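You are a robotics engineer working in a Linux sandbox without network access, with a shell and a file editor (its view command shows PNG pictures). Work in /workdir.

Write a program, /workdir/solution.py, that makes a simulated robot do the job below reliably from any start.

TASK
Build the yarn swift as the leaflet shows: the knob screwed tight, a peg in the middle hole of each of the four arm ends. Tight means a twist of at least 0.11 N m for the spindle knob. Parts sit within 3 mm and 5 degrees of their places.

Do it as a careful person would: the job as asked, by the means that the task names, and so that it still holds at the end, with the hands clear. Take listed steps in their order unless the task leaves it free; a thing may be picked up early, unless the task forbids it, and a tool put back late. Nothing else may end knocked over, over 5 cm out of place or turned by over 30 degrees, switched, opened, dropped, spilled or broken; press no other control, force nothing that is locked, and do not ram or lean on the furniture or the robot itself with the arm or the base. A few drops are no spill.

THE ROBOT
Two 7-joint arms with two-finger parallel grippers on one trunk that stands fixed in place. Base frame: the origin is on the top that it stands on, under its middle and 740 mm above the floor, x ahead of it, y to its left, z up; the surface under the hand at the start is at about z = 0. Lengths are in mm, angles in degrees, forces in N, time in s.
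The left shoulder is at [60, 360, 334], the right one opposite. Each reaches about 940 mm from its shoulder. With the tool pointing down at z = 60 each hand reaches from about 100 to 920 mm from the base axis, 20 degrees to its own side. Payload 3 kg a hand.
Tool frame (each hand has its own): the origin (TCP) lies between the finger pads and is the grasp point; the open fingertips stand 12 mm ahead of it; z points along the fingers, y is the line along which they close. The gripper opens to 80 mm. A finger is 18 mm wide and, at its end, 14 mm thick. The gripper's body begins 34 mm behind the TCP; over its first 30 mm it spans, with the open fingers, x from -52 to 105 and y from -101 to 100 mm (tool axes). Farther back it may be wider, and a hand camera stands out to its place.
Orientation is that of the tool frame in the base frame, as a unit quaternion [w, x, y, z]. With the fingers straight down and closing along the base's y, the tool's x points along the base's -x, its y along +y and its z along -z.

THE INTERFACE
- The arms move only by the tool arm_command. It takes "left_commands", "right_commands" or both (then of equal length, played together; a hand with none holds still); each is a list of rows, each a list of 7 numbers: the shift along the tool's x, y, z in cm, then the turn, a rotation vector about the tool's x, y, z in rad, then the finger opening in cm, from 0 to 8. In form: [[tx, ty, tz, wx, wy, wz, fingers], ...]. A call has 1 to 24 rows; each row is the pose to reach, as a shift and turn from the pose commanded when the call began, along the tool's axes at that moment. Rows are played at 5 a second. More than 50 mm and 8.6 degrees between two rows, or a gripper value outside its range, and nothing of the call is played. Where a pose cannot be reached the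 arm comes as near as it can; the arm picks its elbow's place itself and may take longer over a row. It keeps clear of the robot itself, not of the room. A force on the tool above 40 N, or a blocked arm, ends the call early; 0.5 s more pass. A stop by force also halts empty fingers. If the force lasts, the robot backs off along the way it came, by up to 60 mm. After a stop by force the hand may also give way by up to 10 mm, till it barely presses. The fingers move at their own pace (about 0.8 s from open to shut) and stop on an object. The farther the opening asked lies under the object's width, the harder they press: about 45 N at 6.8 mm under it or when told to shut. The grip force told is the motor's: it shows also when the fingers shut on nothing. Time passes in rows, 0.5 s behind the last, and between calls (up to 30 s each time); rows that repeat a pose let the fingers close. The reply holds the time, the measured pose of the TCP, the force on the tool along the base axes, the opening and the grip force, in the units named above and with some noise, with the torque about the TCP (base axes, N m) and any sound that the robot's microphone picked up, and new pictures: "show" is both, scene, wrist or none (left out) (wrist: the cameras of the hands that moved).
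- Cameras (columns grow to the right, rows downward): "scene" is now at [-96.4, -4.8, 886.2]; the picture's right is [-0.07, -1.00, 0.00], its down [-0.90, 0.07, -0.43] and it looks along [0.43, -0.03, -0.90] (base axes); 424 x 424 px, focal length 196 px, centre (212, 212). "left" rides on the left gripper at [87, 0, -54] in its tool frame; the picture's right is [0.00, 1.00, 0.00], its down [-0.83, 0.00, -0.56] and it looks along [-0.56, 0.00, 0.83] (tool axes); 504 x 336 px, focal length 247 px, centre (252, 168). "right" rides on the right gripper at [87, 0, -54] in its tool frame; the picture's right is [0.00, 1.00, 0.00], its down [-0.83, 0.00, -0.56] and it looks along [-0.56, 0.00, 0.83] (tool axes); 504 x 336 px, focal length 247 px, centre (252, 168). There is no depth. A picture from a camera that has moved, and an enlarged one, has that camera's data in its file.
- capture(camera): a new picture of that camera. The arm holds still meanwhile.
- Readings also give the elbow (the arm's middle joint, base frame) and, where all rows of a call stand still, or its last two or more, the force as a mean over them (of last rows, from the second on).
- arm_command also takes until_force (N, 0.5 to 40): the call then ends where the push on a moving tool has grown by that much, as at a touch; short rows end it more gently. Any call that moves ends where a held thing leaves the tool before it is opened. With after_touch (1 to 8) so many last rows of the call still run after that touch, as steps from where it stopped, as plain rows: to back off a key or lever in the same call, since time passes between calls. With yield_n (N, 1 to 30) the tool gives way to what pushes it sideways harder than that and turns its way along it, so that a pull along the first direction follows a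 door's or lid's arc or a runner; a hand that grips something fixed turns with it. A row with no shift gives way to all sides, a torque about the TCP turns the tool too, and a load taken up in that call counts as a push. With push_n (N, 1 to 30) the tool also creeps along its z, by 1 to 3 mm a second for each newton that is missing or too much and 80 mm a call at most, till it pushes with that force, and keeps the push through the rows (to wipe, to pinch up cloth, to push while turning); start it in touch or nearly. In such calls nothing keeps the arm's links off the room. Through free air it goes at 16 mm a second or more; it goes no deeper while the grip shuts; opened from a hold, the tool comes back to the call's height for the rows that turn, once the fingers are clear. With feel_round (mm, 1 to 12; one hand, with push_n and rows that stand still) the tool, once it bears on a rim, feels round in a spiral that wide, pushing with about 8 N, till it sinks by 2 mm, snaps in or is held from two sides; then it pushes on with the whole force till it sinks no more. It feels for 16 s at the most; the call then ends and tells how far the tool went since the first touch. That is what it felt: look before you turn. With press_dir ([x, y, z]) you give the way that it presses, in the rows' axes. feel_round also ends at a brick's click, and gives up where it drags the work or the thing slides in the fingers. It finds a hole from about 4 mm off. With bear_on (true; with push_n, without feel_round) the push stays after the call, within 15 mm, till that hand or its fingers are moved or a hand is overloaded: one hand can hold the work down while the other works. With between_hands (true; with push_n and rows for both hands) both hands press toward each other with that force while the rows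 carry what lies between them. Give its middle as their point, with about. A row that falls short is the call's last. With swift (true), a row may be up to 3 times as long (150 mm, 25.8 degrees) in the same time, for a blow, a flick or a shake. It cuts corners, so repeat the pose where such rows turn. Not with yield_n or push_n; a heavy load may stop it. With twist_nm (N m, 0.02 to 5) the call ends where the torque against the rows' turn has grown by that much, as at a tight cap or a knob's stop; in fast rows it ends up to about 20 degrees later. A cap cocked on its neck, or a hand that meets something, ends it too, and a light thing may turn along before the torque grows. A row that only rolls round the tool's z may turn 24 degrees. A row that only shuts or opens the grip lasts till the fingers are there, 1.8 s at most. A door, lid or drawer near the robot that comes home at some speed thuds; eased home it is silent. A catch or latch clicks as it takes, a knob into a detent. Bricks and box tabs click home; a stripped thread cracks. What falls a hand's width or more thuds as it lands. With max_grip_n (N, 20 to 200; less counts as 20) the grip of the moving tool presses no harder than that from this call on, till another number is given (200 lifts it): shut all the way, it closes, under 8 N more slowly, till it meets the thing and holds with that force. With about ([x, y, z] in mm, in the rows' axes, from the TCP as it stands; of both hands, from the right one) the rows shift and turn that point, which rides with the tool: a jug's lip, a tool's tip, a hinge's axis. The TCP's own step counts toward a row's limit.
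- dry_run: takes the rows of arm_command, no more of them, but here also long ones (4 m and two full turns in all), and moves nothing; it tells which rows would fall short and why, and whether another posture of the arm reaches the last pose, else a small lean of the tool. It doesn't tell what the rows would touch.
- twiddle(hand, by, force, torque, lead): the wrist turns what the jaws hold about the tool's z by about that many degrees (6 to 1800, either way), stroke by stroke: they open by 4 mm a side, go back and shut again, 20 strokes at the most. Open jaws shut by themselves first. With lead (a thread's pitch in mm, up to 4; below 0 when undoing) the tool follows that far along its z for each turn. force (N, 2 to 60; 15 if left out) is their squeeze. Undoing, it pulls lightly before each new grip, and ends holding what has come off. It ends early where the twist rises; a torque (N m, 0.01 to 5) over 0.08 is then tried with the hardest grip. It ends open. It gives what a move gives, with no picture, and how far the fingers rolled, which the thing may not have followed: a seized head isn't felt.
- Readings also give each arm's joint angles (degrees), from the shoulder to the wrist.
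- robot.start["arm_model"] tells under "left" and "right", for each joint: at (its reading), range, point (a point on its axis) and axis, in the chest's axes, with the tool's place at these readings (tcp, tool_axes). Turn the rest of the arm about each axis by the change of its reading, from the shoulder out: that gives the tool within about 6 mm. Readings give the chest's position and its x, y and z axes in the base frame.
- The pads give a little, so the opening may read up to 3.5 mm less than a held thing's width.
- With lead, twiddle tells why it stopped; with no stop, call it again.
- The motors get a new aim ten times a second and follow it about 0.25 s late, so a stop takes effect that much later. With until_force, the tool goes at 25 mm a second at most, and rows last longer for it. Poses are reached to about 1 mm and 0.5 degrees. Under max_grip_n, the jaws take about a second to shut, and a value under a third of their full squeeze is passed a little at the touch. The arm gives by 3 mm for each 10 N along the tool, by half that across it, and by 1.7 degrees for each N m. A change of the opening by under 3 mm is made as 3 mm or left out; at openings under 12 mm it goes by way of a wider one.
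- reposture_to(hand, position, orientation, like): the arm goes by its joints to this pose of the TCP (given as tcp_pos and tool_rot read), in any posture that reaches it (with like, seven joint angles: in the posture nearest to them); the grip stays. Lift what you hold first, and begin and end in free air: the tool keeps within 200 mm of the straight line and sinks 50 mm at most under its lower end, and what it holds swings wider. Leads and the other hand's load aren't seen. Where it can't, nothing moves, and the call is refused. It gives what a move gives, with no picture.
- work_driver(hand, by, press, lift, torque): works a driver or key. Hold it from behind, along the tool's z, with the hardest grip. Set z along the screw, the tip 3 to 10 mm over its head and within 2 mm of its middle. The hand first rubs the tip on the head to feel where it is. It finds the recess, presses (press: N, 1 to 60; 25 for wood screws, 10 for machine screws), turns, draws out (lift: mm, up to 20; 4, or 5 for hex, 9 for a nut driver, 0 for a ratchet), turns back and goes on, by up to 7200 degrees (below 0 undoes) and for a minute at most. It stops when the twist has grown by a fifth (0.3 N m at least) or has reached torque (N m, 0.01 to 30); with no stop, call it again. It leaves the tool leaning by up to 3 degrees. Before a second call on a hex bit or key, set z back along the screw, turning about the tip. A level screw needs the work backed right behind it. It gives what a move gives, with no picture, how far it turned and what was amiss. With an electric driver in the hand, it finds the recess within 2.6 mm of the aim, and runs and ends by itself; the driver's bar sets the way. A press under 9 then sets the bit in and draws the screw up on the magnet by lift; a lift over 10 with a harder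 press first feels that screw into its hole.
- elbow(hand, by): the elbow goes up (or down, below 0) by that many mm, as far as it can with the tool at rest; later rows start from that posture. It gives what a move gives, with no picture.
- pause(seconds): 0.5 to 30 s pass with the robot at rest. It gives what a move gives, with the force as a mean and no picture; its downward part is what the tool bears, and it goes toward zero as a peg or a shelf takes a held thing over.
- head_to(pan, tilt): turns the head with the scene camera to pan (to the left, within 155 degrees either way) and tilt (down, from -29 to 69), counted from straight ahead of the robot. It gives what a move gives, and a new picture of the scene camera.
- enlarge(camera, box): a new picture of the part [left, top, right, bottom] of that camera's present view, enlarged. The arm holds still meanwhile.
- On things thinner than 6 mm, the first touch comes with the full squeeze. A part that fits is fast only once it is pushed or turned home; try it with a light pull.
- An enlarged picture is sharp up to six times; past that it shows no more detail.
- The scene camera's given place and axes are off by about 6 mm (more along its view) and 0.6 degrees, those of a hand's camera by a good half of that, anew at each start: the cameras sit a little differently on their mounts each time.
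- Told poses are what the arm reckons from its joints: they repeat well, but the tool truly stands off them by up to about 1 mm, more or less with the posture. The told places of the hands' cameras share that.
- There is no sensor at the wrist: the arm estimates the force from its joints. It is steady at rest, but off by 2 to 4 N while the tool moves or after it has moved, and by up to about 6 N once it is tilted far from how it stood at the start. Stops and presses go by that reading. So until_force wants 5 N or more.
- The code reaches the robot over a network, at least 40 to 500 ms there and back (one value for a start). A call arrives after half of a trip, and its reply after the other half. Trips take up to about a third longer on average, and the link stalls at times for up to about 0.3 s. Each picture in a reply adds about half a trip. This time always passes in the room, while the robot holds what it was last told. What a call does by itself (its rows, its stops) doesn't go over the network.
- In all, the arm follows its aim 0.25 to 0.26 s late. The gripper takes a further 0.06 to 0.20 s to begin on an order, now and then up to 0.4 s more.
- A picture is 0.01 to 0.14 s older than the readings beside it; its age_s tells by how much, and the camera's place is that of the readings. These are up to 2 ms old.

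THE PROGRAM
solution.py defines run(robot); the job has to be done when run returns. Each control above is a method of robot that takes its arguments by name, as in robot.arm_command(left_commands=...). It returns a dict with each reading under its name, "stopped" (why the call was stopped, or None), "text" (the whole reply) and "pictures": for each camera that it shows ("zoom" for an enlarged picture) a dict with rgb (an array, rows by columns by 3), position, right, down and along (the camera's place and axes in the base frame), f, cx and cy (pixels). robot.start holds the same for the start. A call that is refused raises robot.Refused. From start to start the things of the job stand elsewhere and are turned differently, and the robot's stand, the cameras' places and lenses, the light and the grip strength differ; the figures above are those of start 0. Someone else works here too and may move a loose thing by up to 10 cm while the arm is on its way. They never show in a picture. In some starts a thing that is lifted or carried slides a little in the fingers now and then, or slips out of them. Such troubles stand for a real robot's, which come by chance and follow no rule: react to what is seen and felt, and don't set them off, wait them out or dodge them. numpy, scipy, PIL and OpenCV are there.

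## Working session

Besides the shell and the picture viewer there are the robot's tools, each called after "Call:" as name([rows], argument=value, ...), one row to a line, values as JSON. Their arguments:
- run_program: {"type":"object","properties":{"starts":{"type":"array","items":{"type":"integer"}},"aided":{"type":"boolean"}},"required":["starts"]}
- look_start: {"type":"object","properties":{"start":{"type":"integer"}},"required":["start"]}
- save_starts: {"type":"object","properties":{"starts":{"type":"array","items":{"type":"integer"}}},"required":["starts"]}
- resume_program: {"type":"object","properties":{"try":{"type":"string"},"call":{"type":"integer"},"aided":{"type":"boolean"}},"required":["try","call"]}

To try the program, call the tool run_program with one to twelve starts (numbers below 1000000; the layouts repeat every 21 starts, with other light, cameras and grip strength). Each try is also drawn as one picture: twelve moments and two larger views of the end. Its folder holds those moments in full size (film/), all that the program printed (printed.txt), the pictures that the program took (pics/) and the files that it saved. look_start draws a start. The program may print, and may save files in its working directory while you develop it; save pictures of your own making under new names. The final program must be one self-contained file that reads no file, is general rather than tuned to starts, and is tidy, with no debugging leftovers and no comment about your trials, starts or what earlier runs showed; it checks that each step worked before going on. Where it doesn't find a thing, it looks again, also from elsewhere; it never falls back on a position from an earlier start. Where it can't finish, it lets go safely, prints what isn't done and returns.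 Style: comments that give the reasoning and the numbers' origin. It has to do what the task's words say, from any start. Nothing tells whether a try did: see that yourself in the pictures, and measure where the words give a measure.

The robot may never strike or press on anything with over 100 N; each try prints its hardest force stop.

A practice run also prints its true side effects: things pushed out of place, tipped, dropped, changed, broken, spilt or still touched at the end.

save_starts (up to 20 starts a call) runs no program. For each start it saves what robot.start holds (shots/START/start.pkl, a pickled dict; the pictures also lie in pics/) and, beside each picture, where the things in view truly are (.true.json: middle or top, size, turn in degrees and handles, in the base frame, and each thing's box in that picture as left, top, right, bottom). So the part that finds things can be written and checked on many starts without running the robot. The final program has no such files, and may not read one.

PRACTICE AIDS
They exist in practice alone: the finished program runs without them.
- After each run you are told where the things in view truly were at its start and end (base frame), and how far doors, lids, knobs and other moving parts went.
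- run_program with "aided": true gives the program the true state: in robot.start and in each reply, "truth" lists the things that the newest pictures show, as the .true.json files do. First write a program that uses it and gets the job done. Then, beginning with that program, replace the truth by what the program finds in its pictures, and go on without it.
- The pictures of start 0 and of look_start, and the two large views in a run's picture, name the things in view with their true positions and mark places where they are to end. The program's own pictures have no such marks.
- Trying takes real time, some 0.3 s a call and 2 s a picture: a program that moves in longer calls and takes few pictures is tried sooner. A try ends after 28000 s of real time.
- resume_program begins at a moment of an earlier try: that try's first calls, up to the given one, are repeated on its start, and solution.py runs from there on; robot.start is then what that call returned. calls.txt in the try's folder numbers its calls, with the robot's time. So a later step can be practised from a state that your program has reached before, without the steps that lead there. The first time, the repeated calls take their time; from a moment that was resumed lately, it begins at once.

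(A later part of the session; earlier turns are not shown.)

```bash
cd /workdir && cat src/a_geom.py src/b_vision.py
```

```text
"""Build the yarn swift that the leaflet shows.

The leaflet's order: foot with spindle, cross foot, spacer, washer, arm (notch up), arm (notch
down), washer, knob, four pegs in the middle holes; the arms stand at 45 degrees to the feet.

Every part has a small solid model. Its outline is fitted to the pictures: first to the head's
view of the bench, then from close by before a grip, and once more in the fingers before it is
put on. Grips and paths are chosen against a height map of what is on the bench.
Lengths are in mm, angles in degrees, poses are 4 x 4 matrices in the base frame.
"""
import collections
import contextlib
import functools
import itertools

import cv2
import numpy as np
from scipy import ndimage
from scipy.spatial.transform import Rotation

X, Y, Z = np.eye(3)


class Trouble(Exception):
    """A step failed in a way that a fresh look and another attempt may mend."""


# ---------------------------------------------------------------------------------------------
# Poses
# ---------------------------------------------------------------------------------------------

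def turn(axis, degrees):
    return cv2.Rodrigues(np.radians(degrees) * np.asarray(axis, float))[0]


UPRIGHT, FLIPPED, SIDEWAYS = np.eye(3), turn(X, 180), turn(X, 90)
CROSSWISE = turn(Z, 90) @ FLIPPED      # the upper bar of a joint, against the lower one


def pose_of(position=(0, 0, 0), rotation=np.eye(3)):
    pose = np.eye(4)
    pose[:3, :3], pose[:3, 3] = rotation, position
    return pose


def inverse(pose):
    return pose_of(-pose[:3, :3].T @ pose[:3, 3], pose[:3, :3].T)


def carry(pose, points):
    return np.asarray(points, float) @ pose[:3, :3].T + pose[:3, 3]


def shifted(pose, shift):
    return pose_of(pose[:3, 3] + shift, pose[:3, :3])


def swung(pose, point, degrees):
    """The pose turned about the vertical through a point."""
    spin = turn(Z, degrees)
    return pose_of(point + spin @ (pose[:3, 3] - point), spin @ pose[:3, :3])


def unit(vectors):
    return vectors / np.maximum(np.linalg.norm(vectors, axis=-1, keepdims=True), 1e-9)


def wrap(degrees, period=360):
    return (degrees + period / 2) % period - period / 2


def heading(vector):
    return np.degrees(np.arctan2(vector[1], vector[0]))


def angle_between(a, b):
    return np.degrees(np.arccos(np.clip(unit(a) @ unit(b), -1, 1)))


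def rotation_onto(a, b):
    """The least rotation that lays direction a along direction b."""
    return turn(unit(np.cross(a, b)), angle_between(a, b))


def apart(a, b):
    """Distance between two poses."""
    return np.linalg.norm(a[:3, 3] - b[:3, 3])


def tool_rotation(yaw, pitch=0.0, roll=0.0):
    """Fingers down. At yaw 0 they close along y and the camera is on the robot's side; pitch
    leans the hand away from the camera's side, and at 34 the camera looks straight down."""
    return turn(Z, yaw) @ np.diag([-1.0, 1.0, -1.0]) @ turn(Y, pitch) @ turn(X, roll)


def tool_angles(pose):
    """Yaw, pitch and roll of a tool pose, as tool_rotation takes them."""
    upright = pose[:3, :3] @ np.diag([-1.0, 1.0, -1.0])
    yaw, pitch, roll = Rotation.from_matrix(upright).as_euler("ZYX", degrees=True)
    return np.array([yaw, pitch, -roll])


def steps(low, high, spacing):
    """Middles of equal steps, at most spacing long, from low to high."""
    count = max(1, int(np.ceil(abs(high - low) / spacing)))
    return low + (high - low) * (np.arange(count) + 0.5) / count


# ---------------------------------------------------------------------------------------------
# Solid models
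# ---------------------------------------------------------------------------------------------

class Shape:
    """A rigid thing: convex solids (what it hides), edge samples (its outline in a picture) and
    skin samples (its colour in a picture and the room that it takes)."""

    def __init__(self, name, colour=None):
        self.name, self.colour = name, colour
        self.solids = []                   # rows of outward normal and offset
        self.edges = np.zeros((0, 15))     # point, tangent, both faces' normals, sharp, trust, length
        self.skin = np.zeros((0, 6))       # point, normal

    def add_edges(self, points, tangents, near, far, length, sharp=True):
        columns = [np.broadcast_to(v, points.shape) for v in (points, tangents, near, far)]
        rows = np.hstack(columns + [np.tile([float(sharp), 1.0, length], (len(points), 1))])
        self.edges = np.vstack([self.edges, rows])

    def add_line(self, a, b, near, far, sharp=True):
        length = np.linalg.norm(b - a)
        along = steps(0, length, np.clip(length / 12, 2.0, 6.0))
        self.add_edges(a + np.outer(along, unit(b - a)), unit(b - a), near, far,
                       length / len(along), sharp)

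    def add_skin(self, points, normals):
        rows = np.hstack([points, np.broadcast_to(normals, points.shape)])
        self.skin = np.vstack([self.skin, rows])

    def add_box(self, low, high, spacing=4.0):
        low, high = np.array(low, float), np.array(high, float)
        self.solids.append(np.column_stack([np.vstack([np.eye(3), -np.eye(3)]), [*high, *-low]]))
        ticks = [np.linspace(a, b, int(np.ceil((b - a) / spacing)) + 1) for a, b in zip(low, high)]
        for axis, (sign, end) in itertools.product(range(3), ((-1, low), (1, high))):
            face = ticks[:axis] + [end[axis:axis + 1]] + ticks[axis + 1:]
            self.add_skin(np.stack(np.meshgrid(*face), -1).reshape(-1, 3), sign * np.eye(3)[axis])
        return self

    def add_prism(self, profile, width):
        """The edges of a profile (x, z; counter-clockwise) that is drawn out along y."""
        corners = np.array([(x, 0, z) for x, z in profile], float)
        following = np.roll(corners, -1, axis=0)
        normals = unit(np.cross(following - corners, Y)) * -1
        side = Y * width / 2
        for i, (a, b) in enumerate(zip(corners, following)):
            self.add_line(a - side, a + side, normals[i - 1], normals[i])
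            for sign in (-1, 1):
                self.add_line(a + sign * side, b + sign * side, normals[i], sign * Y)
        return self

    def add_hole(self, x, z, radius, normal):
        out = circle(16)
        self.add_edges([x, 0, z] + radius * out, np.cross(Z, out), normal, normal, radius / 2)
        return self

    def add_round(self, profile, sides=40):
        """A profile (radius, z; from the bottom up) turned about z, with so many sides."""
        corners, flats = circle(sides), circle(sides, 0.5)
        inset = np.cos(np.pi / sides)
        rings = [(0.0, profile[0][1])] + list(profile) + [(0.0, profile[-1][1])]
        below = None
        for (r0, z0), (r1, z1) in zip(rings, rings[1:]):
            normals = unit(flats * (z1 - z0) + Z * (r0 - r1))
            if below is not None:
                for part in steps(0, 1, sides / 40):
                    rim = r0 * (corners + part * (np.roll(corners, -1, axis=0) - corners)) + Z * z0
                    keep = slice(None, None, 2 if r0 < 6 else 1)
                    self.add_edges(rim[keep], np.cross(Z, flats)[keep], below[keep], normals[keep],
                                   2 * np.pi * r0 * keep.step / 40)
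            below = normals
            for part in steps(0, 1, 4 / np.hypot(r1 - r0, z1 - z0)):
                radius = r0 + part * (r1 - r0)
                out = circle(int(1.6 * radius) + 3)
                self.add_skin(radius * out + Z * (z0 + part * (z1 - z0)),
                              unit(out * (z1 - z0) + Z * (r0 - r1)))
            if z1 > z0:
                offsets = normals[:, 2] * z0 + np.hypot(*normals[0, :2]) * r0 * inset
                self.solids.append(np.vstack([np.column_stack([normals, offsets])[::sides // 20 or 1],
                                              [[0, 0, 1, z1], [0, 0, -1, -z0]]]))
                for i, corner in enumerate(corners):
                    self.add_line(r0 * corner + Z * z0, r1 * corner + Z * z1,
                                  normals[i - 1], normals[i], sharp=False)
        return self

    def depth_inside(self, points):
        """How deep points (in this shape's frame) lie in it; negative outside."""
        return np.max([np.min(planes[:, 3] - points @ planes[:, :3].T, axis=1)
                       for planes in self.solids], axis=0)

    def hides(self, points, eye, margin):
        """Which points (in this shape's frame) lie behind it, if it is grown by margin."""
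        hidden = np.zeros(len(points), bool)
        for planes in self.solids:
            outside = points @ planes[:, :3].T - planes[:, 3] - margin
            rate = (eye - points) @ planes[:, :3].T
            crossing = -outside / np.where(np.abs(rate) < 1e-9, 1e-9, rate)
            enters = np.where(rate < -1e-9, crossing, 0).max(axis=1)
            leaves = np.where(rate < -1e-9, 1, crossing).min(axis=1)
            hidden |= np.maximum(enters, 0) < np.minimum(leaves, 1)
        return hidden


def circle(count, phase=0.0):
    angles = 2 * np.pi * (np.arange(count) + phase) / count
    return np.column_stack([np.cos(angles), np.sin(angles), np.zeros(count)])


def notched_bar(name, colour, length, width, height, notch):
    """A bar along x with its half-lap notch on top; the origin is its middle."""
    l, w, h, n = length / 2, width / 2, height / 2, notch / 2
    bar = Shape(name, colour)
    bar.add_box((-l, -w, -h), (-n, w, h)).add_box((n, -w, -h), (l, w, h))
    bar.add_box((-n - 1, -w, -h), (n + 1, w, 0))
    bar.add_prism([(-l, -h), (l, -h), (l, h), (n, h), (n, 0), (-n, 0), (-n, h), (-l, h)], width)
    # The notch's corners are rounded off, so that they show up to a millimetre off.
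    bar.edges[np.abs(np.abs(bar.edges[:, 0]) - n) < 0.01, 13] = 0.15
    # The long edges say nothing about where along its length the bar lies.
    bar.edges[(np.abs(bar.edges[:, 3]) > 0.99) & (np.abs(bar.edges[:, 1]) > w - 0.01), 14] *= 0.3
    return bar


def crossed(lower, upper):
    """Two bars in their half-lap joint, as one thing."""
    def turned(rows, vectors):
        head = rows[:, :3 * vectors].reshape(-1, 3) @ CROSSWISE.T
        return np.hstack([head.reshape(len(rows), -1), rows[:, 3 * vectors:]])

    both = Shape(lower.name, lower.colour)
    both.edges = np.vstack([lower.edges, turned(upper.edges, 4)])
    both.skin = np.vstack([lower.skin, turned(upper.skin, 2)])
    both.solids = lower.solids + [turned(planes, 1) for planes in upper.solids]
    return both


def block(name, colour, length, width, height, spacing):
    l, w, h = length / 2, width / 2, height / 2
    box = Shape(name, colour).add_box((-l, -w, -h), (l, w, h), spacing)
    return box.add_prism([(-l, -h), (l, -h), (l, h), (-l, h)], width)


# The kit's sizes, measured in close pictures and between the fingers.
BASE = notched_bar("foot with spindle", "brown", 260, 34, 22, 35)
BASE.add_round([(4, 0), (4, 99), (3, 100)])
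FOOT = notched_bar("cross foot", "brown", 260, 34, 22, 35)
FOOT.add_hole(0, 0, 4.5, Z).add_hole(0, -11, 4.5, -Z)
ARM = notched_bar("arm", "wood", 400, 28, 18, 29)
ARM.add_hole(0, 0, 4.5, Z).add_hole(0, -9, 4.5, -Z)
for _x, _up in itertools.product((-185, -155, -125, 125, 155, 185), (-1, 1)):
    ARM.add_hole(_x, 9 * _up, 4.8, _up * Z)
BOTH_FEET, BOTH_ARMS = crossed(BASE, FOOT), crossed(ARM, ARM)
SPACER = Shape("spacer", "brown").add_round([(15.85, -20), (15.85, 20)])
SPACER.add_hole(0, 20, 4.4, Z).add_hole(0, -20, 4.4, -Z)
WASHER = Shape("washer", "white").add_round([(19, -4), (19, 4)])
WASHER.edges[:, 12] = 0      # white on white, its rims show only against the background
WASHER.add_hole(0, 4, 4.4, Z).add_hole(0, -4, 4.4, -Z)
KNOB = Shape("knob", "black").add_round([(16, 7.5), (14.5, 9.2), (11, 10.4), (5.5, 11.2)])
KNOB.edges[:, 12] = 0      # its dome is smooth
KNOB.add_round([(17, -4), (17, 7.5)], sides=10)
KNOB.add_round([(9, -10.5), (9, -4)]).add_hole(0, -10.5, 4, -Z)
PEG = Shape("peg", "teal").add_round([(4.3, -50.5), (4.3, -34.5), (7.5, -34.5), (7.5, 38),
                                      (9.5, 42), (9.5, 46), (5, 50.5)])
PEG.edges[PEG.edges[:, 2] > 0, 12] = 0      # its head is smoothly rounded
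BOARD = block("board", "plain", 880, 300, 11, spacing=20)
RACK = block("peg rack", "wood", 226, 30, 20, spacing=4)
LEAFLET = block("leaflet", "plain", 420, 3, 304, spacing=6)      # the panel of its stand
BOARD_TOP, TENON = 11.0, 16.0      # the tenon is the thin end of a peg

# How a thing can lie: its rotation, the height of its middle over the ground, and after how much
# of a turn about the vertical it looks the same (0: always). The usual way comes first.
RESTS = {
    RACK: [(UPRIGHT, 10, 180)],
    LEAFLET: [(turn(X, 29.5), 133, 360)],
    BASE: [(UPRIGHT, 11, 180)],
    FOOT: [(FLIPPED, 11, 180), (UPRIGHT, 11, 180), (SIDEWAYS, 17, 360)],
    ARM: [(UPRIGHT, 9, 180), (FLIPPED, 9, 180), (SIDEWAYS, 14, 360)],
    SPACER: [(UPRIGHT, 20, 0), (SIDEWAYS, 16, 180)],
    WASHER: [(UPRIGHT, 4, 0)],
    KNOB: [(UPRIGHT, 10.5, 36), (SIDEWAYS, 16.2, 360), (FLIPPED, 10.5, 36)],
    PEG: [(UPRIGHT, 54.5, 0), (SIDEWAYS, 8.5, 360)],      # upright, it stands in the rack
}


LENS, CAMERA_LEAN = np.array([87.0, 0.0, -54.0]), 34.0      # the hand camera, in the tool frame


def finger_boxes(opening):
    """Corners of the boxes that hold the two fingers, in the tool frame."""
    for sign in (-1, 1):
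        for x, near, far, back, front in ((9, 0, 14, -6, 12), (10, 4, 21, -20, -6),
                                          (11, 8, 28, -34, -20)):
            low, high = sorted((sign * (opening / 2 + near), sign * (opening / 2 + far)))
            yield (-x, low, back), (x, high, front)


@functools.cache
def hand_points(opening):
    """Points on the hand in its tool frame, from the data sheet and the head's pictures of it."""
    hand = Shape("hand")
    for low, high in finger_boxes(opening):
        hand.add_box(low, high, spacing=5)
    hand.add_box((-18, -103, -44), (18, 103, -34), spacing=6)      # palm
    hand.add_box((-27, -103, -56), (27, 103, -44), spacing=7)
    hand.add_box((-33, -103, -112), (33, 103, -56), spacing=10)
    hand.add_box((-55, -16, -88), (-29, 16, -45), spacing=7)       # plug housing
    hand.add_box((29, -15, -106), (76, 15, -70), spacing=8)        # camera stalk
    hand.add_box((-55, -55, -260), (55, 55, -112), spacing=25)     # wrist
    camera = Shape("camera").add_box((-16, -15, -30), (16, 15, 0), spacing=6)
    lens = pose_of(LENS, turn(Y, -CAMERA_LEAN))
    return np.unique(np.vstack([hand.skin[:, :3], carry(lens, camera.skin[:, :3])]), axis=0)


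# ---------------------------------------------------------------------------------------------
# Pictures
# ---------------------------------------------------------------------------------------------

GAMMA = 2.2      # a pixel's value to this power is the light that it got


def ramp(values, low, high):
    return np.clip((values - low) / (high - low), 0, 1)


class Picture:
    """A picture with its camera, and the maps that the search for parts works on."""

    def __init__(self, shot, correction=np.eye(4), tool=None, opening=0.0):
< truncated lines 335-478 >
...owness = yellowness - np.median(yellowness[greyish])
        plain = ramp(np.hypot(redness - 0.03, yellowness - 0.04), 0.21, 0.13)
        vivid = ramp(redness + yellowness, 0.85, 1.0)
        wood = ramp(yellowness, 0.12, 0.2) * ramp(yellowness - redness, -0.05, 0.0) * (1 - vivid)
        brown = ramp(redness, 0.08, 0.2) * ramp(redness - yellowness, 0.0, 0.05) * (1 - vivid)
        # Light and dark count against the surroundings, with the table put level with the board.
        level = np.clip((green - 0.38 * wood + 0.4 * brown) * 40, 0, 255).astype(np.uint8)
        small = cv2.resize(level, None, fx=50 / self.f, fy=50 / self.f, interpolation=cv2.INTER_AREA)
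        light = green - cv2.resize(cv2.medianBlur(small, 15), level.shape[::-1]) / 40
        return {"wood": wood, "brown": brown, "teal": ramp(-redness, 0.15, 0.35),
                "white": plain * ramp(light, 0.15, 0.35), "black": plain * ramp(-light, 0.05, 0.3),
                "plain": plain, "vivid": vivid}


def stitched(tiles):
    """One shot out of several enlargements of the same view."""
    f = min(tile["f"] for tile in tiles)
    corners = np.array([(np.array(corner) - (tile["cx"], tile["cy"])) * f / tile["f"]
                        for tile in tiles for corner in ((0, 0), tile["rgb"].shape[1::-1])])
    centre = -corners.min(axis=0)
    columns, rows = (corners.max(axis=0) + centre).astype(int)
    rgb = np.zeros((rows, columns, 3), np.uint8)
    for tile in tiles:
        scale = f / tile["f"]
        offset = centre - scale * np.array([tile["cx"], tile["cy"]]) + (scale - 1) / 2
        cv2.warpAffine(np.asarray(tile["rgb"], np.uint8), np.column_stack([scale * np.eye(2), offset]),
                       (int(columns), int(rows)), rgb, cv2.INTER_LINEAR, cv2.BORDER_TRANSPARENT)
    return dict(tiles[0], rgb=rgb, f=f, cx=centre[0], cy=centre[1])


# ---------------------------------------------------------------------------------------------
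# Fitting a model to pictures
# ---------------------------------------------------------------------------------------------

def edge_equations(picture, shape, pose, others, reach):
    """Per edge sample: its point, how its pixel moves along the normal per mm of the point, how
    far the picture's edge is off, and a weight."""
    points, normals, _, trust, _ = picture.outline(shape, pose, others)
    shown = picture.shows(points)
    points, normals, trust = points[shown], normals[shown], trust[shown]
    if not len(points):
        return points, points, np.zeros(0), np.zeros(0)
    pixels, depth = picture.project(points)
    offsets, clear = picture.edge_offsets(pixels, normals, reach)
    lean = np.einsum("ij,ij->i", normals, pixels - picture.centre)
    rates = np.column_stack([picture.f * normals, -lean]) / depth[:, None] @ picture.camera[:3, :3].T
    return points, rates, offsets, clear * trust


def solve(jacobian, offsets, clear, reach, spread, drift):
    """One robust least-squares step. spread is each unknown's prior deviation and drift how far it
    has already left its prior. Errors along an edge go together, so all samples count as about
    40 separate ones of half a pixel."""
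    prior = 1 / np.maximum(spread, 1e-5) ** 2
    step = np.zeros(len(spread))
    for scale in (0.6, 0.4, 0.3, 0.3):
        misfit = (offsets - jacobian @ step) / (scale * reach)
        weights = clear / (1 + misfit ** 2) ** 2 * min(1, 40 / max(clear.sum(), 1)) / 0.25
        weighted = jacobian.T * weights
        step = np.linalg.solve(weighted @ jacobian + np.diag(prior), weighted @ offsets - prior * drift)
    return step


def nudged(pose, step, axes=np.eye(3)):
    return pose_of(pose[:3, 3] + axes @ step[:3], cv2.Rodrigues(axes @ step[3:6])[0] @ pose[:3, :3])


def deviations(shift, tilt):
    return np.concatenate([np.broadcast_to(shift, 3), np.radians(np.broadcast_to(tilt, 3))])


SLIDING = deviations((3, 3, 0), (0, 0, 3))      # how far a thing may be off if its height is known
FOUND = 0.6                                     # the least quality that counts as a sighting


def refine(pictures, shape, pose, spread, others=(), axes=np.eye(3), reaches=(5, 3, 2, 2)):
    """Pull a nearly right pose onto the pictures' edges. spread is along and about the axes."""
    drift = np.zeros(6)
    for reach in reaches:
        parts = [edge_equations(picture, shape, pose, others, reach) for picture in pictures]
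        points, rates, offsets, clear = (np.concatenate(column) for column in zip(*parts))
        jacobian = np.hstack([rates @ axes, np.cross(points - pose[:3, 3], rates) @ axes])
        step = solve(jacobian, offsets, clear, reach, spread, drift)
        pose, drift = nudged(pose, step, axes), drift + step
    return pose


def calibrate(pictures, shape, poses):
    """How a hand camera truly sits on its mount, from views of one thing at rest; poses are that
    thing's poses as each view has it. Returns the correction and the thing's pose."""
    # The data sheet gives 3 to 4 mm and 0.35 degrees for the mount; these priors are twice that.
    spread = np.concatenate([deviations((30, 30, 2), (0.3, 0.3, 5)), deviations(7, 0.7)])
    pose, correction, drift = poses[0], np.eye(4), np.zeros(12)
    for round_, reach in enumerate((20, 6, 3, 2, 2, 2)):
        columns = []
        for picture, own in zip(pictures, poses):
            if round_:
                points, rates, offsets, clear = edge_equations(picture, shape, pose, (), reach)
            else:
                # The first step goes by the separate fits, since the views are still far apart.
                seen, rates, offsets, clear = edge_equations(picture, shape, own, (), 2)
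                points = carry(pose @ inverse(own), seen)
                offsets = offsets + np.einsum("ij,ij->i", rates, seen - points)
            axes = picture.camera[:3, :3]
            jacobian = np.hstack([rates, np.cross(points - pose[:3, 3], rates), -rates @ axes,
                                  -np.cross(points - picture.eye, rates) @ axes])
            columns.append((jacobian, offsets, clear))
        jacobian, offsets, clear = (np.concatenate(column) for column in zip(*columns))
        step = solve(jacobian, offsets, clear, reach, spread * np.sqrt(len(pictures)), drift)
        pose, drift = nudged(pose, step[:6]), drift + step
        correction = correction @ nudged(np.eye(4), step[6:])
        for picture in pictures:
            picture.camera = picture.told @ correction
    return correction, pose


def match(picture, shape, rotation, spots, slack, others=(), count=110, by_colour=True):
    """How well the thing would fit the picture at each of the spots, from 0 to 1, if it may be
    off by about slack mm. The spots must be close enough together to share one outline."""
    middle = spots.mean(axis=0)
    pose = pose_of(middle, rotation)
    points, normals, border, _, _ = picture.outline(shape, pose, others)
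    if len(points) < 8:
        return np.zeros(len(spots))
    some = np.linspace(0, len(points) - 1, min(count, len(points))).astype(int)
    points, normals, border = points[some], normals[some], border[some]
    scale = picture.f / picture.project(middle)[1]
    blur = round(2 ** (np.rint(2 * np.log2(np.clip(slack * scale, 0.5, 16))) / 2), 2)
    moves = (spots - middle)[:, None]

    def mean_of(values, cells):
        # At least a third of the thing has to be in sight for a full score.
        shown = picture.open[cells]
        total = np.sum(values * shown, axis=1)
        return total / np.maximum(shown.sum(axis=1), 0.35 * max(shown.shape[1], 1))

    pixels = picture.project(points + moves)[0]
    cells = picture.cells(pixels)
    doubled = np.column_stack([normals[:, 0] ** 2 - normals[:, 1] ** 2, 2 * normals.prod(axis=1)])
    edges = mean_of(np.einsum("nij,ij->ni", picture.edge_map(blur)[cells], doubled), cells)
    if not by_colour:
        return edges
    likeness = picture.likeness(shape.colour, blur / 2)
    cells = picture.cells(picture.project(picture.faces(shape, pose, others) + moves)[0])
    inside = mean_of(likeness[cells], cells)
    cells = picture.cells(pixels[:, border] + normals[border] * (3 * scale + blur + 1))
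    outside = mean_of(likeness[cells], cells)
    return np.minimum(1, 1.4 * inside) * (0.7 * edges + 0.3 * np.maximum(inside - outside, 0))


def hits(picture, shape, pose, others=()):
    """For each visible edge sample, whether it lies on a clear edge (0 to 1), and its weight."""
    points, normals, _, _, weight = picture.outline(shape, pose, others)
    shown = picture.shows(points)
    if shown.sum() < 12:
        return np.zeros(0), np.zeros(0)
    pixels, depth = picture.project(points[shown])
    offsets, clear = picture.edge_offsets(pixels, normals[shown], 3)
    return clear * np.exp(-(offsets / (1.2 + 0.25 * picture.f / depth)) ** 4), weight[shown]


def support(pictures, shape, pose, others=()):
    """The share of a thing's visible outline that lies on clear edges. The worst picture counts,
    so that a thing which moved between the pictures has little."""
    tallies = [hits(picture, shape, pose, others) for picture in pictures]
    return min((np.average(hit, weights=weight) for hit, weight in tallies if len(hit)), default=0.0)


def likeliest(pictures, shape, poses, others=()):
    """Of several poses of one thing, the one with most edges found less edges missing."""
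    def evidence(pose):
        return sum((hit - 0.5) @ weight for hit, weight in
                   (hits(picture, shape, pose, others) for picture in pictures))
    return max(poses, key=evidence)


def colour_share(pictures, shape, pose, others=()):
    """How much of a thing's visible faces has its colour."""
    values = []
    for picture in pictures:
        cells = picture.cells(picture.project(picture.faces(shape, pose, others))[0])
        values.extend(picture.likeness(shape.colour)[cells][picture.open[cells] > 0])
    return np.mean(values) if values else 0.0


def quality(pictures, shape, pose, others=()):
    """From 0 to 1: a thing that truly is there gets 0.7 or more, a wrong guess under 0.5."""
    colour = min(1.0, (3.0 if shape is KNOB else 1.6) * colour_share(pictures, shape, pose, others))
    return support(pictures, shape, pose, others) * colour


def grid(*axes):
    return np.stack(np.meshgrid(*axes, indexing="ij"), -1).reshape(-1, len(axes))


def span(half, spacing):
    count = int(round(half / spacing))
    return spacing * np.arange(-count, count + 1)


def yaw_step(shape, rotation, slack):
    """The turn about the vertical that moves a thing's ends by twice the slack."""
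    radius = np.hypot(*(shape.skin[:, :3] @ rotation.T)[:, :2].T).max()
    return np.degrees(2 * slack / radius)


def home_in(pictures, shape, pose, within, slack, others=(), turning=1.0, height=1.0):
    """Fit a thing that lies flat within some mm of a pose, first on a grid and then by its edges.
    turning scales the search in yaw; height is the doubt about its height."""
    spots = pose[:3, 3] + grid(span(within, 1.4 * slack), span(within, 1.4 * slack), [0])
    step = min(yaw_step(shape, pose[:3, :3], slack), 9)
    rotations = [turn(Z, yaw) @ pose[:3, :3]
                 for yaw in span(turning * min(yaw_step(shape, pose[:3, :3], within) / 2, 18), step)]
    spread = deviations((8, 8, height), (0.3 * height, 0.3 * height, 5 if turning else 0))
    return best_fit(pictures, shape, rotations, spots, slack, spread, others)


def best_fit(pictures, shape, rotations, spots, slack, spread, others=(), axes=np.eye(3)):
    """Try a thing at the spots in each rotation, pull the three best onto the edges (a shadow or
    a second edge may match nearly as well as the thing itself) and take the likeliest."""
    found = []
    for rotation in rotations:
        scores = sum(match(p, shape, rotation, spots, slack, others, by_colour=False) for p in pictures)
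        found += [(scores[i], pose_of(spots[i], rotation)) for i in np.argsort(-scores)[:15]]
    reach = np.clip(2 * slack * pictures[0].f / pictures[0].project(spots[0])[1], 4, 12)
    poses = [refine(pictures, shape, pose, spread, others, axes, (reach, 0.6 * reach, 2, 2))
             for pose in spaced_out(found, 2.5 * slack, 3)]
    return likeliest(pictures, shape, poses, others)


def follow(picture, shape, pose, others, period, within):
    """Fit a thing that may have spun, and been pushed by up to within mm; None if it isn't seen.
    After period degrees it looks the same."""
    def spun(yaw):
        return refine([picture], shape, swung(pose, pose[:3, 3], yaw), SLIDING, others, reaches=(8, 5, 3, 2))

    def score(fit):
        return quality([picture], shape, fit, others)

    def best_of(fits):
        return likeliest([picture], shape, [best] + [fit for fit in fits if score(fit) > FOUND], others)

    best = spun(0)
    if score(best) < 0.75:
        best = best_of(map(spun, steps(-period / 2, period / 2, 4)))
    for reach, slack in ((12, 2), (110, 5)):
        if score(best) < 0.75 and reach <= within:
            best = best_of([home_in([picture], shape, best, reach, slack, others, turning=2.4, height=0)])
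    return best if score(best) > 0.5 else None


def spaced_out(found, distance, count):
    """The best of some scored poses, none closer than distance to a better one."""
    kept = []
    for _, pose in sorted(found, key=first, reverse=True):
        if len(kept) < count and all(apart(pose, other) > distance for other in kept):
            kept.append(pose)
    return kept


def first(pair):
    return pair[0]


def candidates(picture, shape, rest, places, slack):
    """The likeliest poses, best first, of a thing that lies in one way on one of the places
    (points on the ground, 2 * slack apart)."""
    rotation, height, period = rest
    spots = places + Z * height
    pixels, depth = picture.project(spots)
    cells = picture.cells(pixels)
    shown = picture.open[cells] > 0
    if not shown.any():
        return []
    distance = np.median(depth[shown])
    blur = float(np.ceil(6 * picture.f / distance))
    likely = shown & (picture.likeness(shape.colour, blur)[cells] > 0.25)
    if shape.colour == "wood":      # the table has this colour too, but no edges
        busy = cv2.GaussianBlur(np.linalg.norm(picture.edge_map(1.0), axis=2), (0, 0), 2 * blur)
        likely &= busy[cells] > 0.12
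    spots = spots[likely]
    yaws = steps(0, period, min(yaw_step(shape, rotation, slack), 18)) if period else [0]
    patches = np.floor(spots / [0.3 * distance, 0.3 * distance, 80]) @ [1, 1e3, 1e6]
    found = []
    for patch, yaw in itertools.product(np.unique(patches), yaws):
        group, turned = spots[patches == patch], turn(Z, yaw) @ rotation
        scores = match(picture, shape, turned, group, slack, count=70)
        found += [(scores[i], pose_of(group[i], turned)) for i in np.argsort(-scores)[:12]]
    return spaced_out([pair for pair in found if pair[0] > 0.12], 4 * slack, 12)
```

```bash
cd /workdir && cat src/c_bench.py; cat t43.py
```

```text
# ---------------------------------------------------------------------------------------------
# What is on the bench
# ---------------------------------------------------------------------------------------------

BENCH_X, BENCH_Y = (130, 750), (-720, 720)      # as much of the table as the hands can work on
KIT = [LEAFLET, BASE, FOOT, ARM, ARM, PEG, PEG, PEG, PEG, RACK, SPACER, WASHER, WASHER, KNOB]
FIXTURES = (LEAFLET, RACK)


class Thing:
    """A thing and where it was last seen. One that is held or mounted rides with its carrier."""

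    def __init__(self, shape):
        self.shape, self.source = shape, None      # where a hand has last taken it from
        self.forget()

    def __iter__(self):
        return iter((self.shape, self.pose))

    @property
    def pose(self):
        return self.local if self.carrier is None else self.carrier.pose @ self.local

    @property
    def position(self):
        return self.pose[:3, 3]

    def put(self, pose, carrier=None):
        self.local = pose if carrier is None else inverse(carrier.pose) @ pose
        self.carrier, self.lost = carrier, False

    def forget(self):
        self.local, self.carrier, self.lost = pose_of(-1000 * Z), None, True


class Bench:
    """The things as they were last seen."""

    def __init__(self):
        self.board = None
        self.things = [Thing(shape) for shape in KIT]
        self.base = self.things[KIT.index(BASE)]
        self.clutter = np.zeros((0, 3))      # the top of whatever else lies there

    def loose(self, *shapes):
        return [thing for thing in self.things
                if thing.shape in shapes and thing.carrier is None and not thing.lost]

    def lost(self):
        return [thing for thing in self.things if thing.lost]

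    def besides(self, *these):
        return [thing for thing in self.things if thing not in these and not thing.lost]

    def on_board(self, points, margin=0.0):
        """Which points are over the board, by at least margin from its edge."""
        if self.board is None:
            return np.zeros(len(points), bool)
        corner = BOARD.skin[:, :2].max(axis=0) - margin
        return np.all(np.abs(carry(inverse(self.board), points)[:, :2]) < corner, axis=1)

    def ground(self, points):
        return BOARD_TOP * self.on_board(points)

    def places(self, spacing, around=None, within=0.0):
        """Points on the ground: all over the bench, or within some mm of a point."""
        points = grid(np.arange(*BENCH_X, spacing), np.arange(*BENCH_Y, spacing), [0.0])
        if around is not None:
            points = points[np.hypot(*(points - around)[:, :2].T) < within]
        return points + np.outer(self.ground(points), Z)

    def ledges(self, spacing):
        """Points on top of the bars and the rack, where a small thing may have landed."""
        points = [np.zeros((0, 3))]
        for shape, pose in self.besides():
            if shape in (BASE, FOOT, ARM, RACK):
                length, width, height = -shape.skin[:, :3].min(axis=0)
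                middles = carry(pose, grid(span(length, spacing), span(width, spacing), [0]))
                points.append(middles + height * Z)
        return np.vstack(points)

    def find_board(self, picture):
        """The board is the grey oblong on the table. Its edges alone would mislead, since the bars
        lie along them."""
        cell, found = 3.0, []
        size = tuple(int(length / cell) | 1 for length in 2 * BOARD.skin[:, 1::-1].max(axis=0))
        for yaw in 90 + span(12, 0.75):
            spots = grid(span(720, cell), span(240, cell), [BOARD_TOP]) @ turn(Z, yaw).T + 500 * X
            cells = picture.cells(picture.project(spots)[0])
            grey = (picture.likeness("plain")[cells] * picture.open[cells]).reshape(len(span(720, cell)), -1)
            share = cv2.blur(grey, size, borderType=cv2.BORDER_CONSTANT).ravel()
            found.append((share.max(), pose_of(spots[share.argmax()] * [1, 1, 0.5], turn(Z, yaw))))
        share, pose = max(found, key=first)
        if share < 0.5:
            raise Trouble("the board is not to be seen")
        self.board = pose

    def refit_board(self, pictures, shift, yaw):
        pictures = [picture for picture in pictures if picture.share(BOARD, self.board, self.besides()) > 0.1]
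        if pictures:
            self.board = refine(pictures, BOARD, self.board, deviations((shift, shift, 0), (0, 0, yaw)),
                                self.besides(), reaches=(8, 5, 3, 2))

    def levelled(self, pictures, shape, pose, others):
        """A thing that seems within 3 mm and 3 degrees of lying flat on the ground does lie so."""
        floor = self.ground(pose[None, :3, 3])[0]
        for rotation, height, _ in RESTS[shape]:
            up = pose[:3, :3] @ rotation[2]
            if angle_between(up, Z) < 3 and abs(pose[2, 3] - floor - height) < 3:
                flat = pose_of([*pose[:2, 3], floor + height], rotation_onto(up, Z) @ pose[:3, :3])
                return refine(pictures, shape, flat, SLIDING, others, reaches=(4, 3, 2))
        return pose

    def lie(self, pictures, shape, pose, others, within, height):
        """Fit a thing near a pose. A bar's outline is much the same on any of its faces, so each
        is tried; an arm's holes also match one hole off, and a fallen peg or knob end for end."""
        poses = [home_in(pictures, shape, pose, within, max(1.5, within / 6), others,
                         0 if is_round(shape, pose) else 1, height)]
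        if shape in (PEG, KNOB) and abs(pose[2, 2]) < 0.5:
            poses.append(home_in(pictures, shape, swung(poses[0], poses[0][:3, 3], 180), 18, 2, others, 1, height))
        if shape is ARM:
            poses += [home_in(pictures, shape, shifted(poses[0], off * poses[0][:3, 0]), 3, 1.5,
                              others, 0.5, height) for off in (-60, -30, 30, 60)]
        if shape in (FOOT, ARM):
            best = likeliest(pictures, shape, poses, others)
            middle, yaw = best[:3, 3], heading(best[:3, 0])
            floor = middle[2] - np.abs(best[2, 1:3]) @ shape.skin[:, 1:3].max(axis=0)
            for rotation, over, period in RESTS[shape]:
                for extra in range(0, period, 180):
                    guess = pose_of([*middle[:2], floor + over], turn(Z, yaw + extra) @ rotation)
                    poses.append(home_in(pictures, shape, guess, 4, 1.5, others, 0.5, height))
        return likeliest(pictures, shape, poses, others)

    def lean(self, pictures, shape, pose, others):
        """Fit a thing that may be propped up on the board's edge or on another thing."""
        if shape is PEG:
            tilts = [turn(axis, a) @ pose[:3, :3].T for axis in circle(18) for a in range(15, 180, 15)]
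        elif shape in (FOOT, ARM):
            along = pose[:3, 0]
            tilts = [turn(unit(np.cross(along, Z)), a) for a in (-18, -11, -5, 5, 11, 18)]
            tilts += [turn(along, a) for a in (-25, 25)]
        else:
            tilts = [turn(axis, a) for axis in circle(8) for a in (18, 36)]
        fits = []
        for tilt, lift in [(tilt, 0) for tilt in tilts] + [(np.eye(3), 10), (np.eye(3), 21)]:
            guess = pose_of(pose[:3, 3], tilt @ pose[:3, :3])
            points = carry(guess, shape.skin[:, :3])
            lowest = points[points[:, 2].argmin()][None]
            guess = shifted(guess, Z * (self.ground(lowest)[0] + lift - lowest[0, 2]))
            spots = guess[:3, 3] + grid(span(12, 3), span(12, 3), (0, 21) if shape is PEG else [0])
            scores = sum(match(p, shape, guess[:3, :3], spots, 2, others) for p in pictures)
            fits.append((scores.max(), pose_of(spots[scores.argmax()], guess[:3, :3])))
        poses = [refine(pictures, shape, guess, deviations((8, 8, 4), 12), others,
                        reaches=(8, 5, 4, 3, 2, 2))
                 for _, guess in sorted(fits, key=first, reverse=True)[:4]]
        return likeliest(pictures, shape, poses, others)

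    def search(self, picture, shape, count, others, around=None, within=0.0, height=1.0):
        """Up to count poses of things of a shape in a picture, the best first."""
        slack = 8.0 if shape is LEAFLET else 3.5
        places, found, doubtful = self.places(2 * slack, around, within), [], []
        ways = [(rest, places) for rest in RESTS[shape][:1 if shape in (FOOT, ARM) else None]]
        if shape in (SPACER, WASHER, KNOB, PEG):
            ways += [(rest, self.ledges(2 * slack)) for rest in RESTS[shape]]

        def known():
            return list(others) + [(shape, pose) for _, pose in found]

        def offer(pose):
            score = quality([picture], shape, pose, known())
            if score > FOUND and is_plain(picture, shape, pose, known()):
                found.append((score, pose))
            else:
                doubtful.append((score, pose))

        for pose in (pose for way in ways for pose in candidates(picture, shape, *way, slack)[:count + 4]):
            if is_free(shape, pose, known()):
                offer(self.lie([picture], shape, pose, known(), 2.5 * slack, height))
            if sum(score > 0.75 for score, _ in found) >= count:
                break
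        for score, pose in sorted(doubtful, key=first, reverse=True)[:3]:
            if len(found) < count and score > 0.25 and is_free(shape, pose, known()):
                offer(self.lean([picture], shape, pose, known()))
        return [pose for _, pose in sorted(found, key=first, reverse=True)[:count]]

    def take_stock(self, picture, height=1.0):
        """Search a picture for the things that are lost."""
        for shape in dict.fromkeys(thing.shape for thing in self.lost()):
            lost = [thing for thing in self.lost() if thing.shape is shape]
            pegs = [peg.position for peg in self.loose(PEG)]
            # The rack has the arms' colour and no holes to be seen: it is sought under the pegs.
            near = (np.median(pegs, axis=0), 120) if shape is RACK and pegs else (None, 0)
            for pose in self.search(picture, shape, len(lost), self.besides(), *near, height):
                thing = min(lost, key=lambda thing: apart(thing.pose, pose))
                thing.put(pose)
                lost.remove(thing)

    def refit(self, pictures, thing, thorough=False):
        """Bring a loose thing's pose up to date and tell whether it was seen. If it plainly is
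        not there, it counts as lost."""
        shape, others = thing.shape, self.besides(thing)
        shares = [picture.share(shape, thing.pose, others) for picture in pictures]
        pictures = [picture for picture, share in zip(pictures, shares) if share > 0.35]
        if not pictures:
            thing.lost = thorough
            return False
        pose = refine(pictures, shape, thing.pose, deviations((5, 5, 1), (0.4, 0.4, 3)), others)
        score = quality(pictures, shape, pose, others)
        if thorough or score < 0.8:
            flat = home_in(pictures, shape, thing.pose, 15, 2.5, others, not is_round(shape, pose))
            pose = likeliest(pictures, shape, [pose, flat], others)
            score = quality(pictures, shape, pose, others)
        if thorough and (score < 0.8 or shape in (WASHER, KNOB) or abs(pose[2, 2]) < 0.9):
            poses = [pose, self.lie(pictures, shape, pose, others, 4, 1.0)]
            leaning = self.lean(pictures, shape, pose, others)
            # A free fit always matches a little better; a true lean is plainly another pose.
            if angle_between(leaning[:3, 2], pose[:3, 2]) > 4 or apart(leaning, pose) > 3:
                poses.append(leaning)
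            pose = likeliest(pictures, shape, poses, others)
            score = quality(pictures, shape, pose, others)
        if score > FOUND:
            thing.put(self.levelled(pictures, shape, pose, others))
        elif shape not in FIXTURES and (thorough or max(shares) > 0.7):
            thing.lost = True
        return score > FOUND

    def refresh(self, pictures, wanted=None):
        """Bring everything that some hand pictures show up to date, the wanted thing with care.
        Tells whether that was where it was expected."""
        self.refit_board(pictures, 1.0, 0.05)
        seen = [thing for thing in self.loose(*KIT)
                if thing is not self.base and self.refit(pictures, thing, thing is wanted)]
        self.take_stock(pictures[-1])
        return wanted in seen

    def note_clutter(self, picture):
        """Cloth of a strong colour lies beside the kit. It is taken as a heap up to 75 mm high."""
        vivid = cv2.morphologyEx(np.uint8(picture.likeness("vivid", 2.0) > 0.5), cv2.MORPH_OPEN,
                                 np.ones((9, 9), np.uint8))
        inside = cv2.distanceTransform(vivid, cv2.DIST_L2, 3)
        pixels = np.argwhere(vivid[::2, ::2])[:, ::-1] * 2
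        points = picture.back_project(pixels, 15.0)
        points[:, 2] = np.minimum(75, 20 + 2 * inside[pixels[:, 1], pixels[:, 0]])
        self.clutter = points[~self.on_board(points, -10) & (points[:, 0] < BENCH_X[1])]


def is_free(shape, pose, others):
    """Two things can't be in one place."""
    core = carry(pose, 0.8 * shape.skin[::3, :3])
    return all(np.mean(other.depth_inside(carry(inverse(where), core)) > -2) <= 0.3
               for other, where in others)


def is_plain(picture, shape, pose, others):
    """A few edges that peep out behind another thing may well be that thing's own, and what is
    seen against the leaflet may be its print."""
    beyond = picture.back_project(picture.project(pose[None, :3, 3])[0], -10)
    return (is_free(shape, pose, others) and picture.share(shape, pose, others) > 0.4
            and picture.unhidden(beyond, [(other, where) for other, where in others if other is LEAFLET])[0])


def is_round(shape, pose):
    """Whether a thing looks the same however it is turned about the vertical."""
    return shape in (SPACER, WASHER, PEG) and abs(pose[2, 2]) > 0.9


class Room:
    """A height map of the bench with some of its things, to keep the hand clear of them."""

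    CELL, CORNER, SIZE = 2.0, np.array([-100, -900]), (550, 900)

    def __init__(self, bench, things):
        points = np.vstack([bench.clutter] + [carry(pose, shape.skin[:, :3]) for shape, pose in things])
        self.top = np.full(self.SIZE, -100, np.float32)
        np.maximum.at(self.top, self.cells(points), points[:, 2])
        # Fingertips may come within a millimetre of the ground, but stay 3 mm off the board's edge.
        middles = grid(*map(np.arange, self.SIZE), [0]) * self.CELL + [*self.CORNER, 0]
        self.floor = (1 + BOARD_TOP * bench.on_board(middles, -3)).reshape(self.SIZE)
        self.levels = {}

    def cells(self, points):
        cells = np.rint((points[..., :2] - self.CORNER) / self.CELL).astype(int)
        return tuple(np.moveaxis(np.clip(cells, 0, np.subtract(self.SIZE, 1)), -1, 0))

    def cover(self, point, radius):
        """Take a disc round a point as occupied, up to that point's height."""
        row, column = map(int, self.cells(point))
        disc = cv2.circle(self.top.copy(), (column, row), int(radius / self.CELL), float(point[2]), -1)
        self.top, self.levels = np.maximum(self.top, disc), {}

    def lift(self, points, margin):
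        """By how much points would have to rise to clear everything by a margin."""
        if margin not in self.levels:
            size = 2 * int(np.ceil(margin / self.CELL)) + 1
            disc = cv2.getStructuringElement(cv2.MORPH_ELLIPSE, (size, size))
            self.levels[margin] = np.maximum(cv2.dilate(self.top, disc) + margin, self.floor)
        return np.max(self.levels[margin][self.cells(points)] - points[:, 2])

    def over_floor(self, points):
        return np.min(points[:, 2] - self.floor[self.cells(points)])

    def crowding(self, points):
        """A cost for how close points come to things: nothing at 16 mm, endless under 2 mm."""
        cost = 0.0
        for margin, more in ((16, 1.0), (10, 2.0), (6, 6.0), (4, 10.0), (2, np.inf)):
            if self.lift(points, margin) <= 0.01:
                break
            cost += more
        return cost

    def gaps(self):
        """For each cell, how far it is from the nearest thing."""
        return self.CELL * ndimage.distance_transform_edt(self.top < 0)
from gr import *
exec(src[src.index('def stitched'):src.index('# ------',src.index('def stitched'))])
def head(R,S,n):
    ns=[m for m,c in R.pics(0,n+1) if c=='zoom'][-3:]
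    tr=[l for l in open(R.d+'/trace.txt') if ' cal ' in l][-1]; c=np.array(tr.split('head [')[1].split(']')[0].split(),float)
    return Picture(stitched([R.reply(m)['pictures']['zoom'] for m in ns]),pose_of(c))
if __name__=='__main__':
  for run,n,shape,pt,ex in (('031_start5',506,WASHER,(518,-106,37),None),('031_start0',651,PEG,(453,221,20),699),('031_start2',422,KNOB,(453,175,27),491),('031_start0',167,SPACER,(511,-190,27),174),('029_start0',612,PEG,(571,-33,82),623)):
    R=Run(run); S=snapshots(run); n=max(m for m,c in R.pics(0,n+1) if c=='zoom'); b=bench_at(S,n-1); t=b.lost()[0]
    t0=time.time(); p=head(R,S,n); b.take_stock(p,4); print(run,t.shape.name,t.lost,desc(t.pose),pt,f'{time.time()-t0:.1f}s',f'q {quality([p],*t,b.besides(t)):.2f}')
    if ex:
        ps=[pic_at(R,S,m) for m,c in R.pics(0,ex+1)[-2:]]; print('   ',b.refresh(ps,t),t.lost,desc(t.pose),f'q {quality(ps,*t,b.besides(t)):.2f}', b.refresh(ps,t),desc(t.pose))
```

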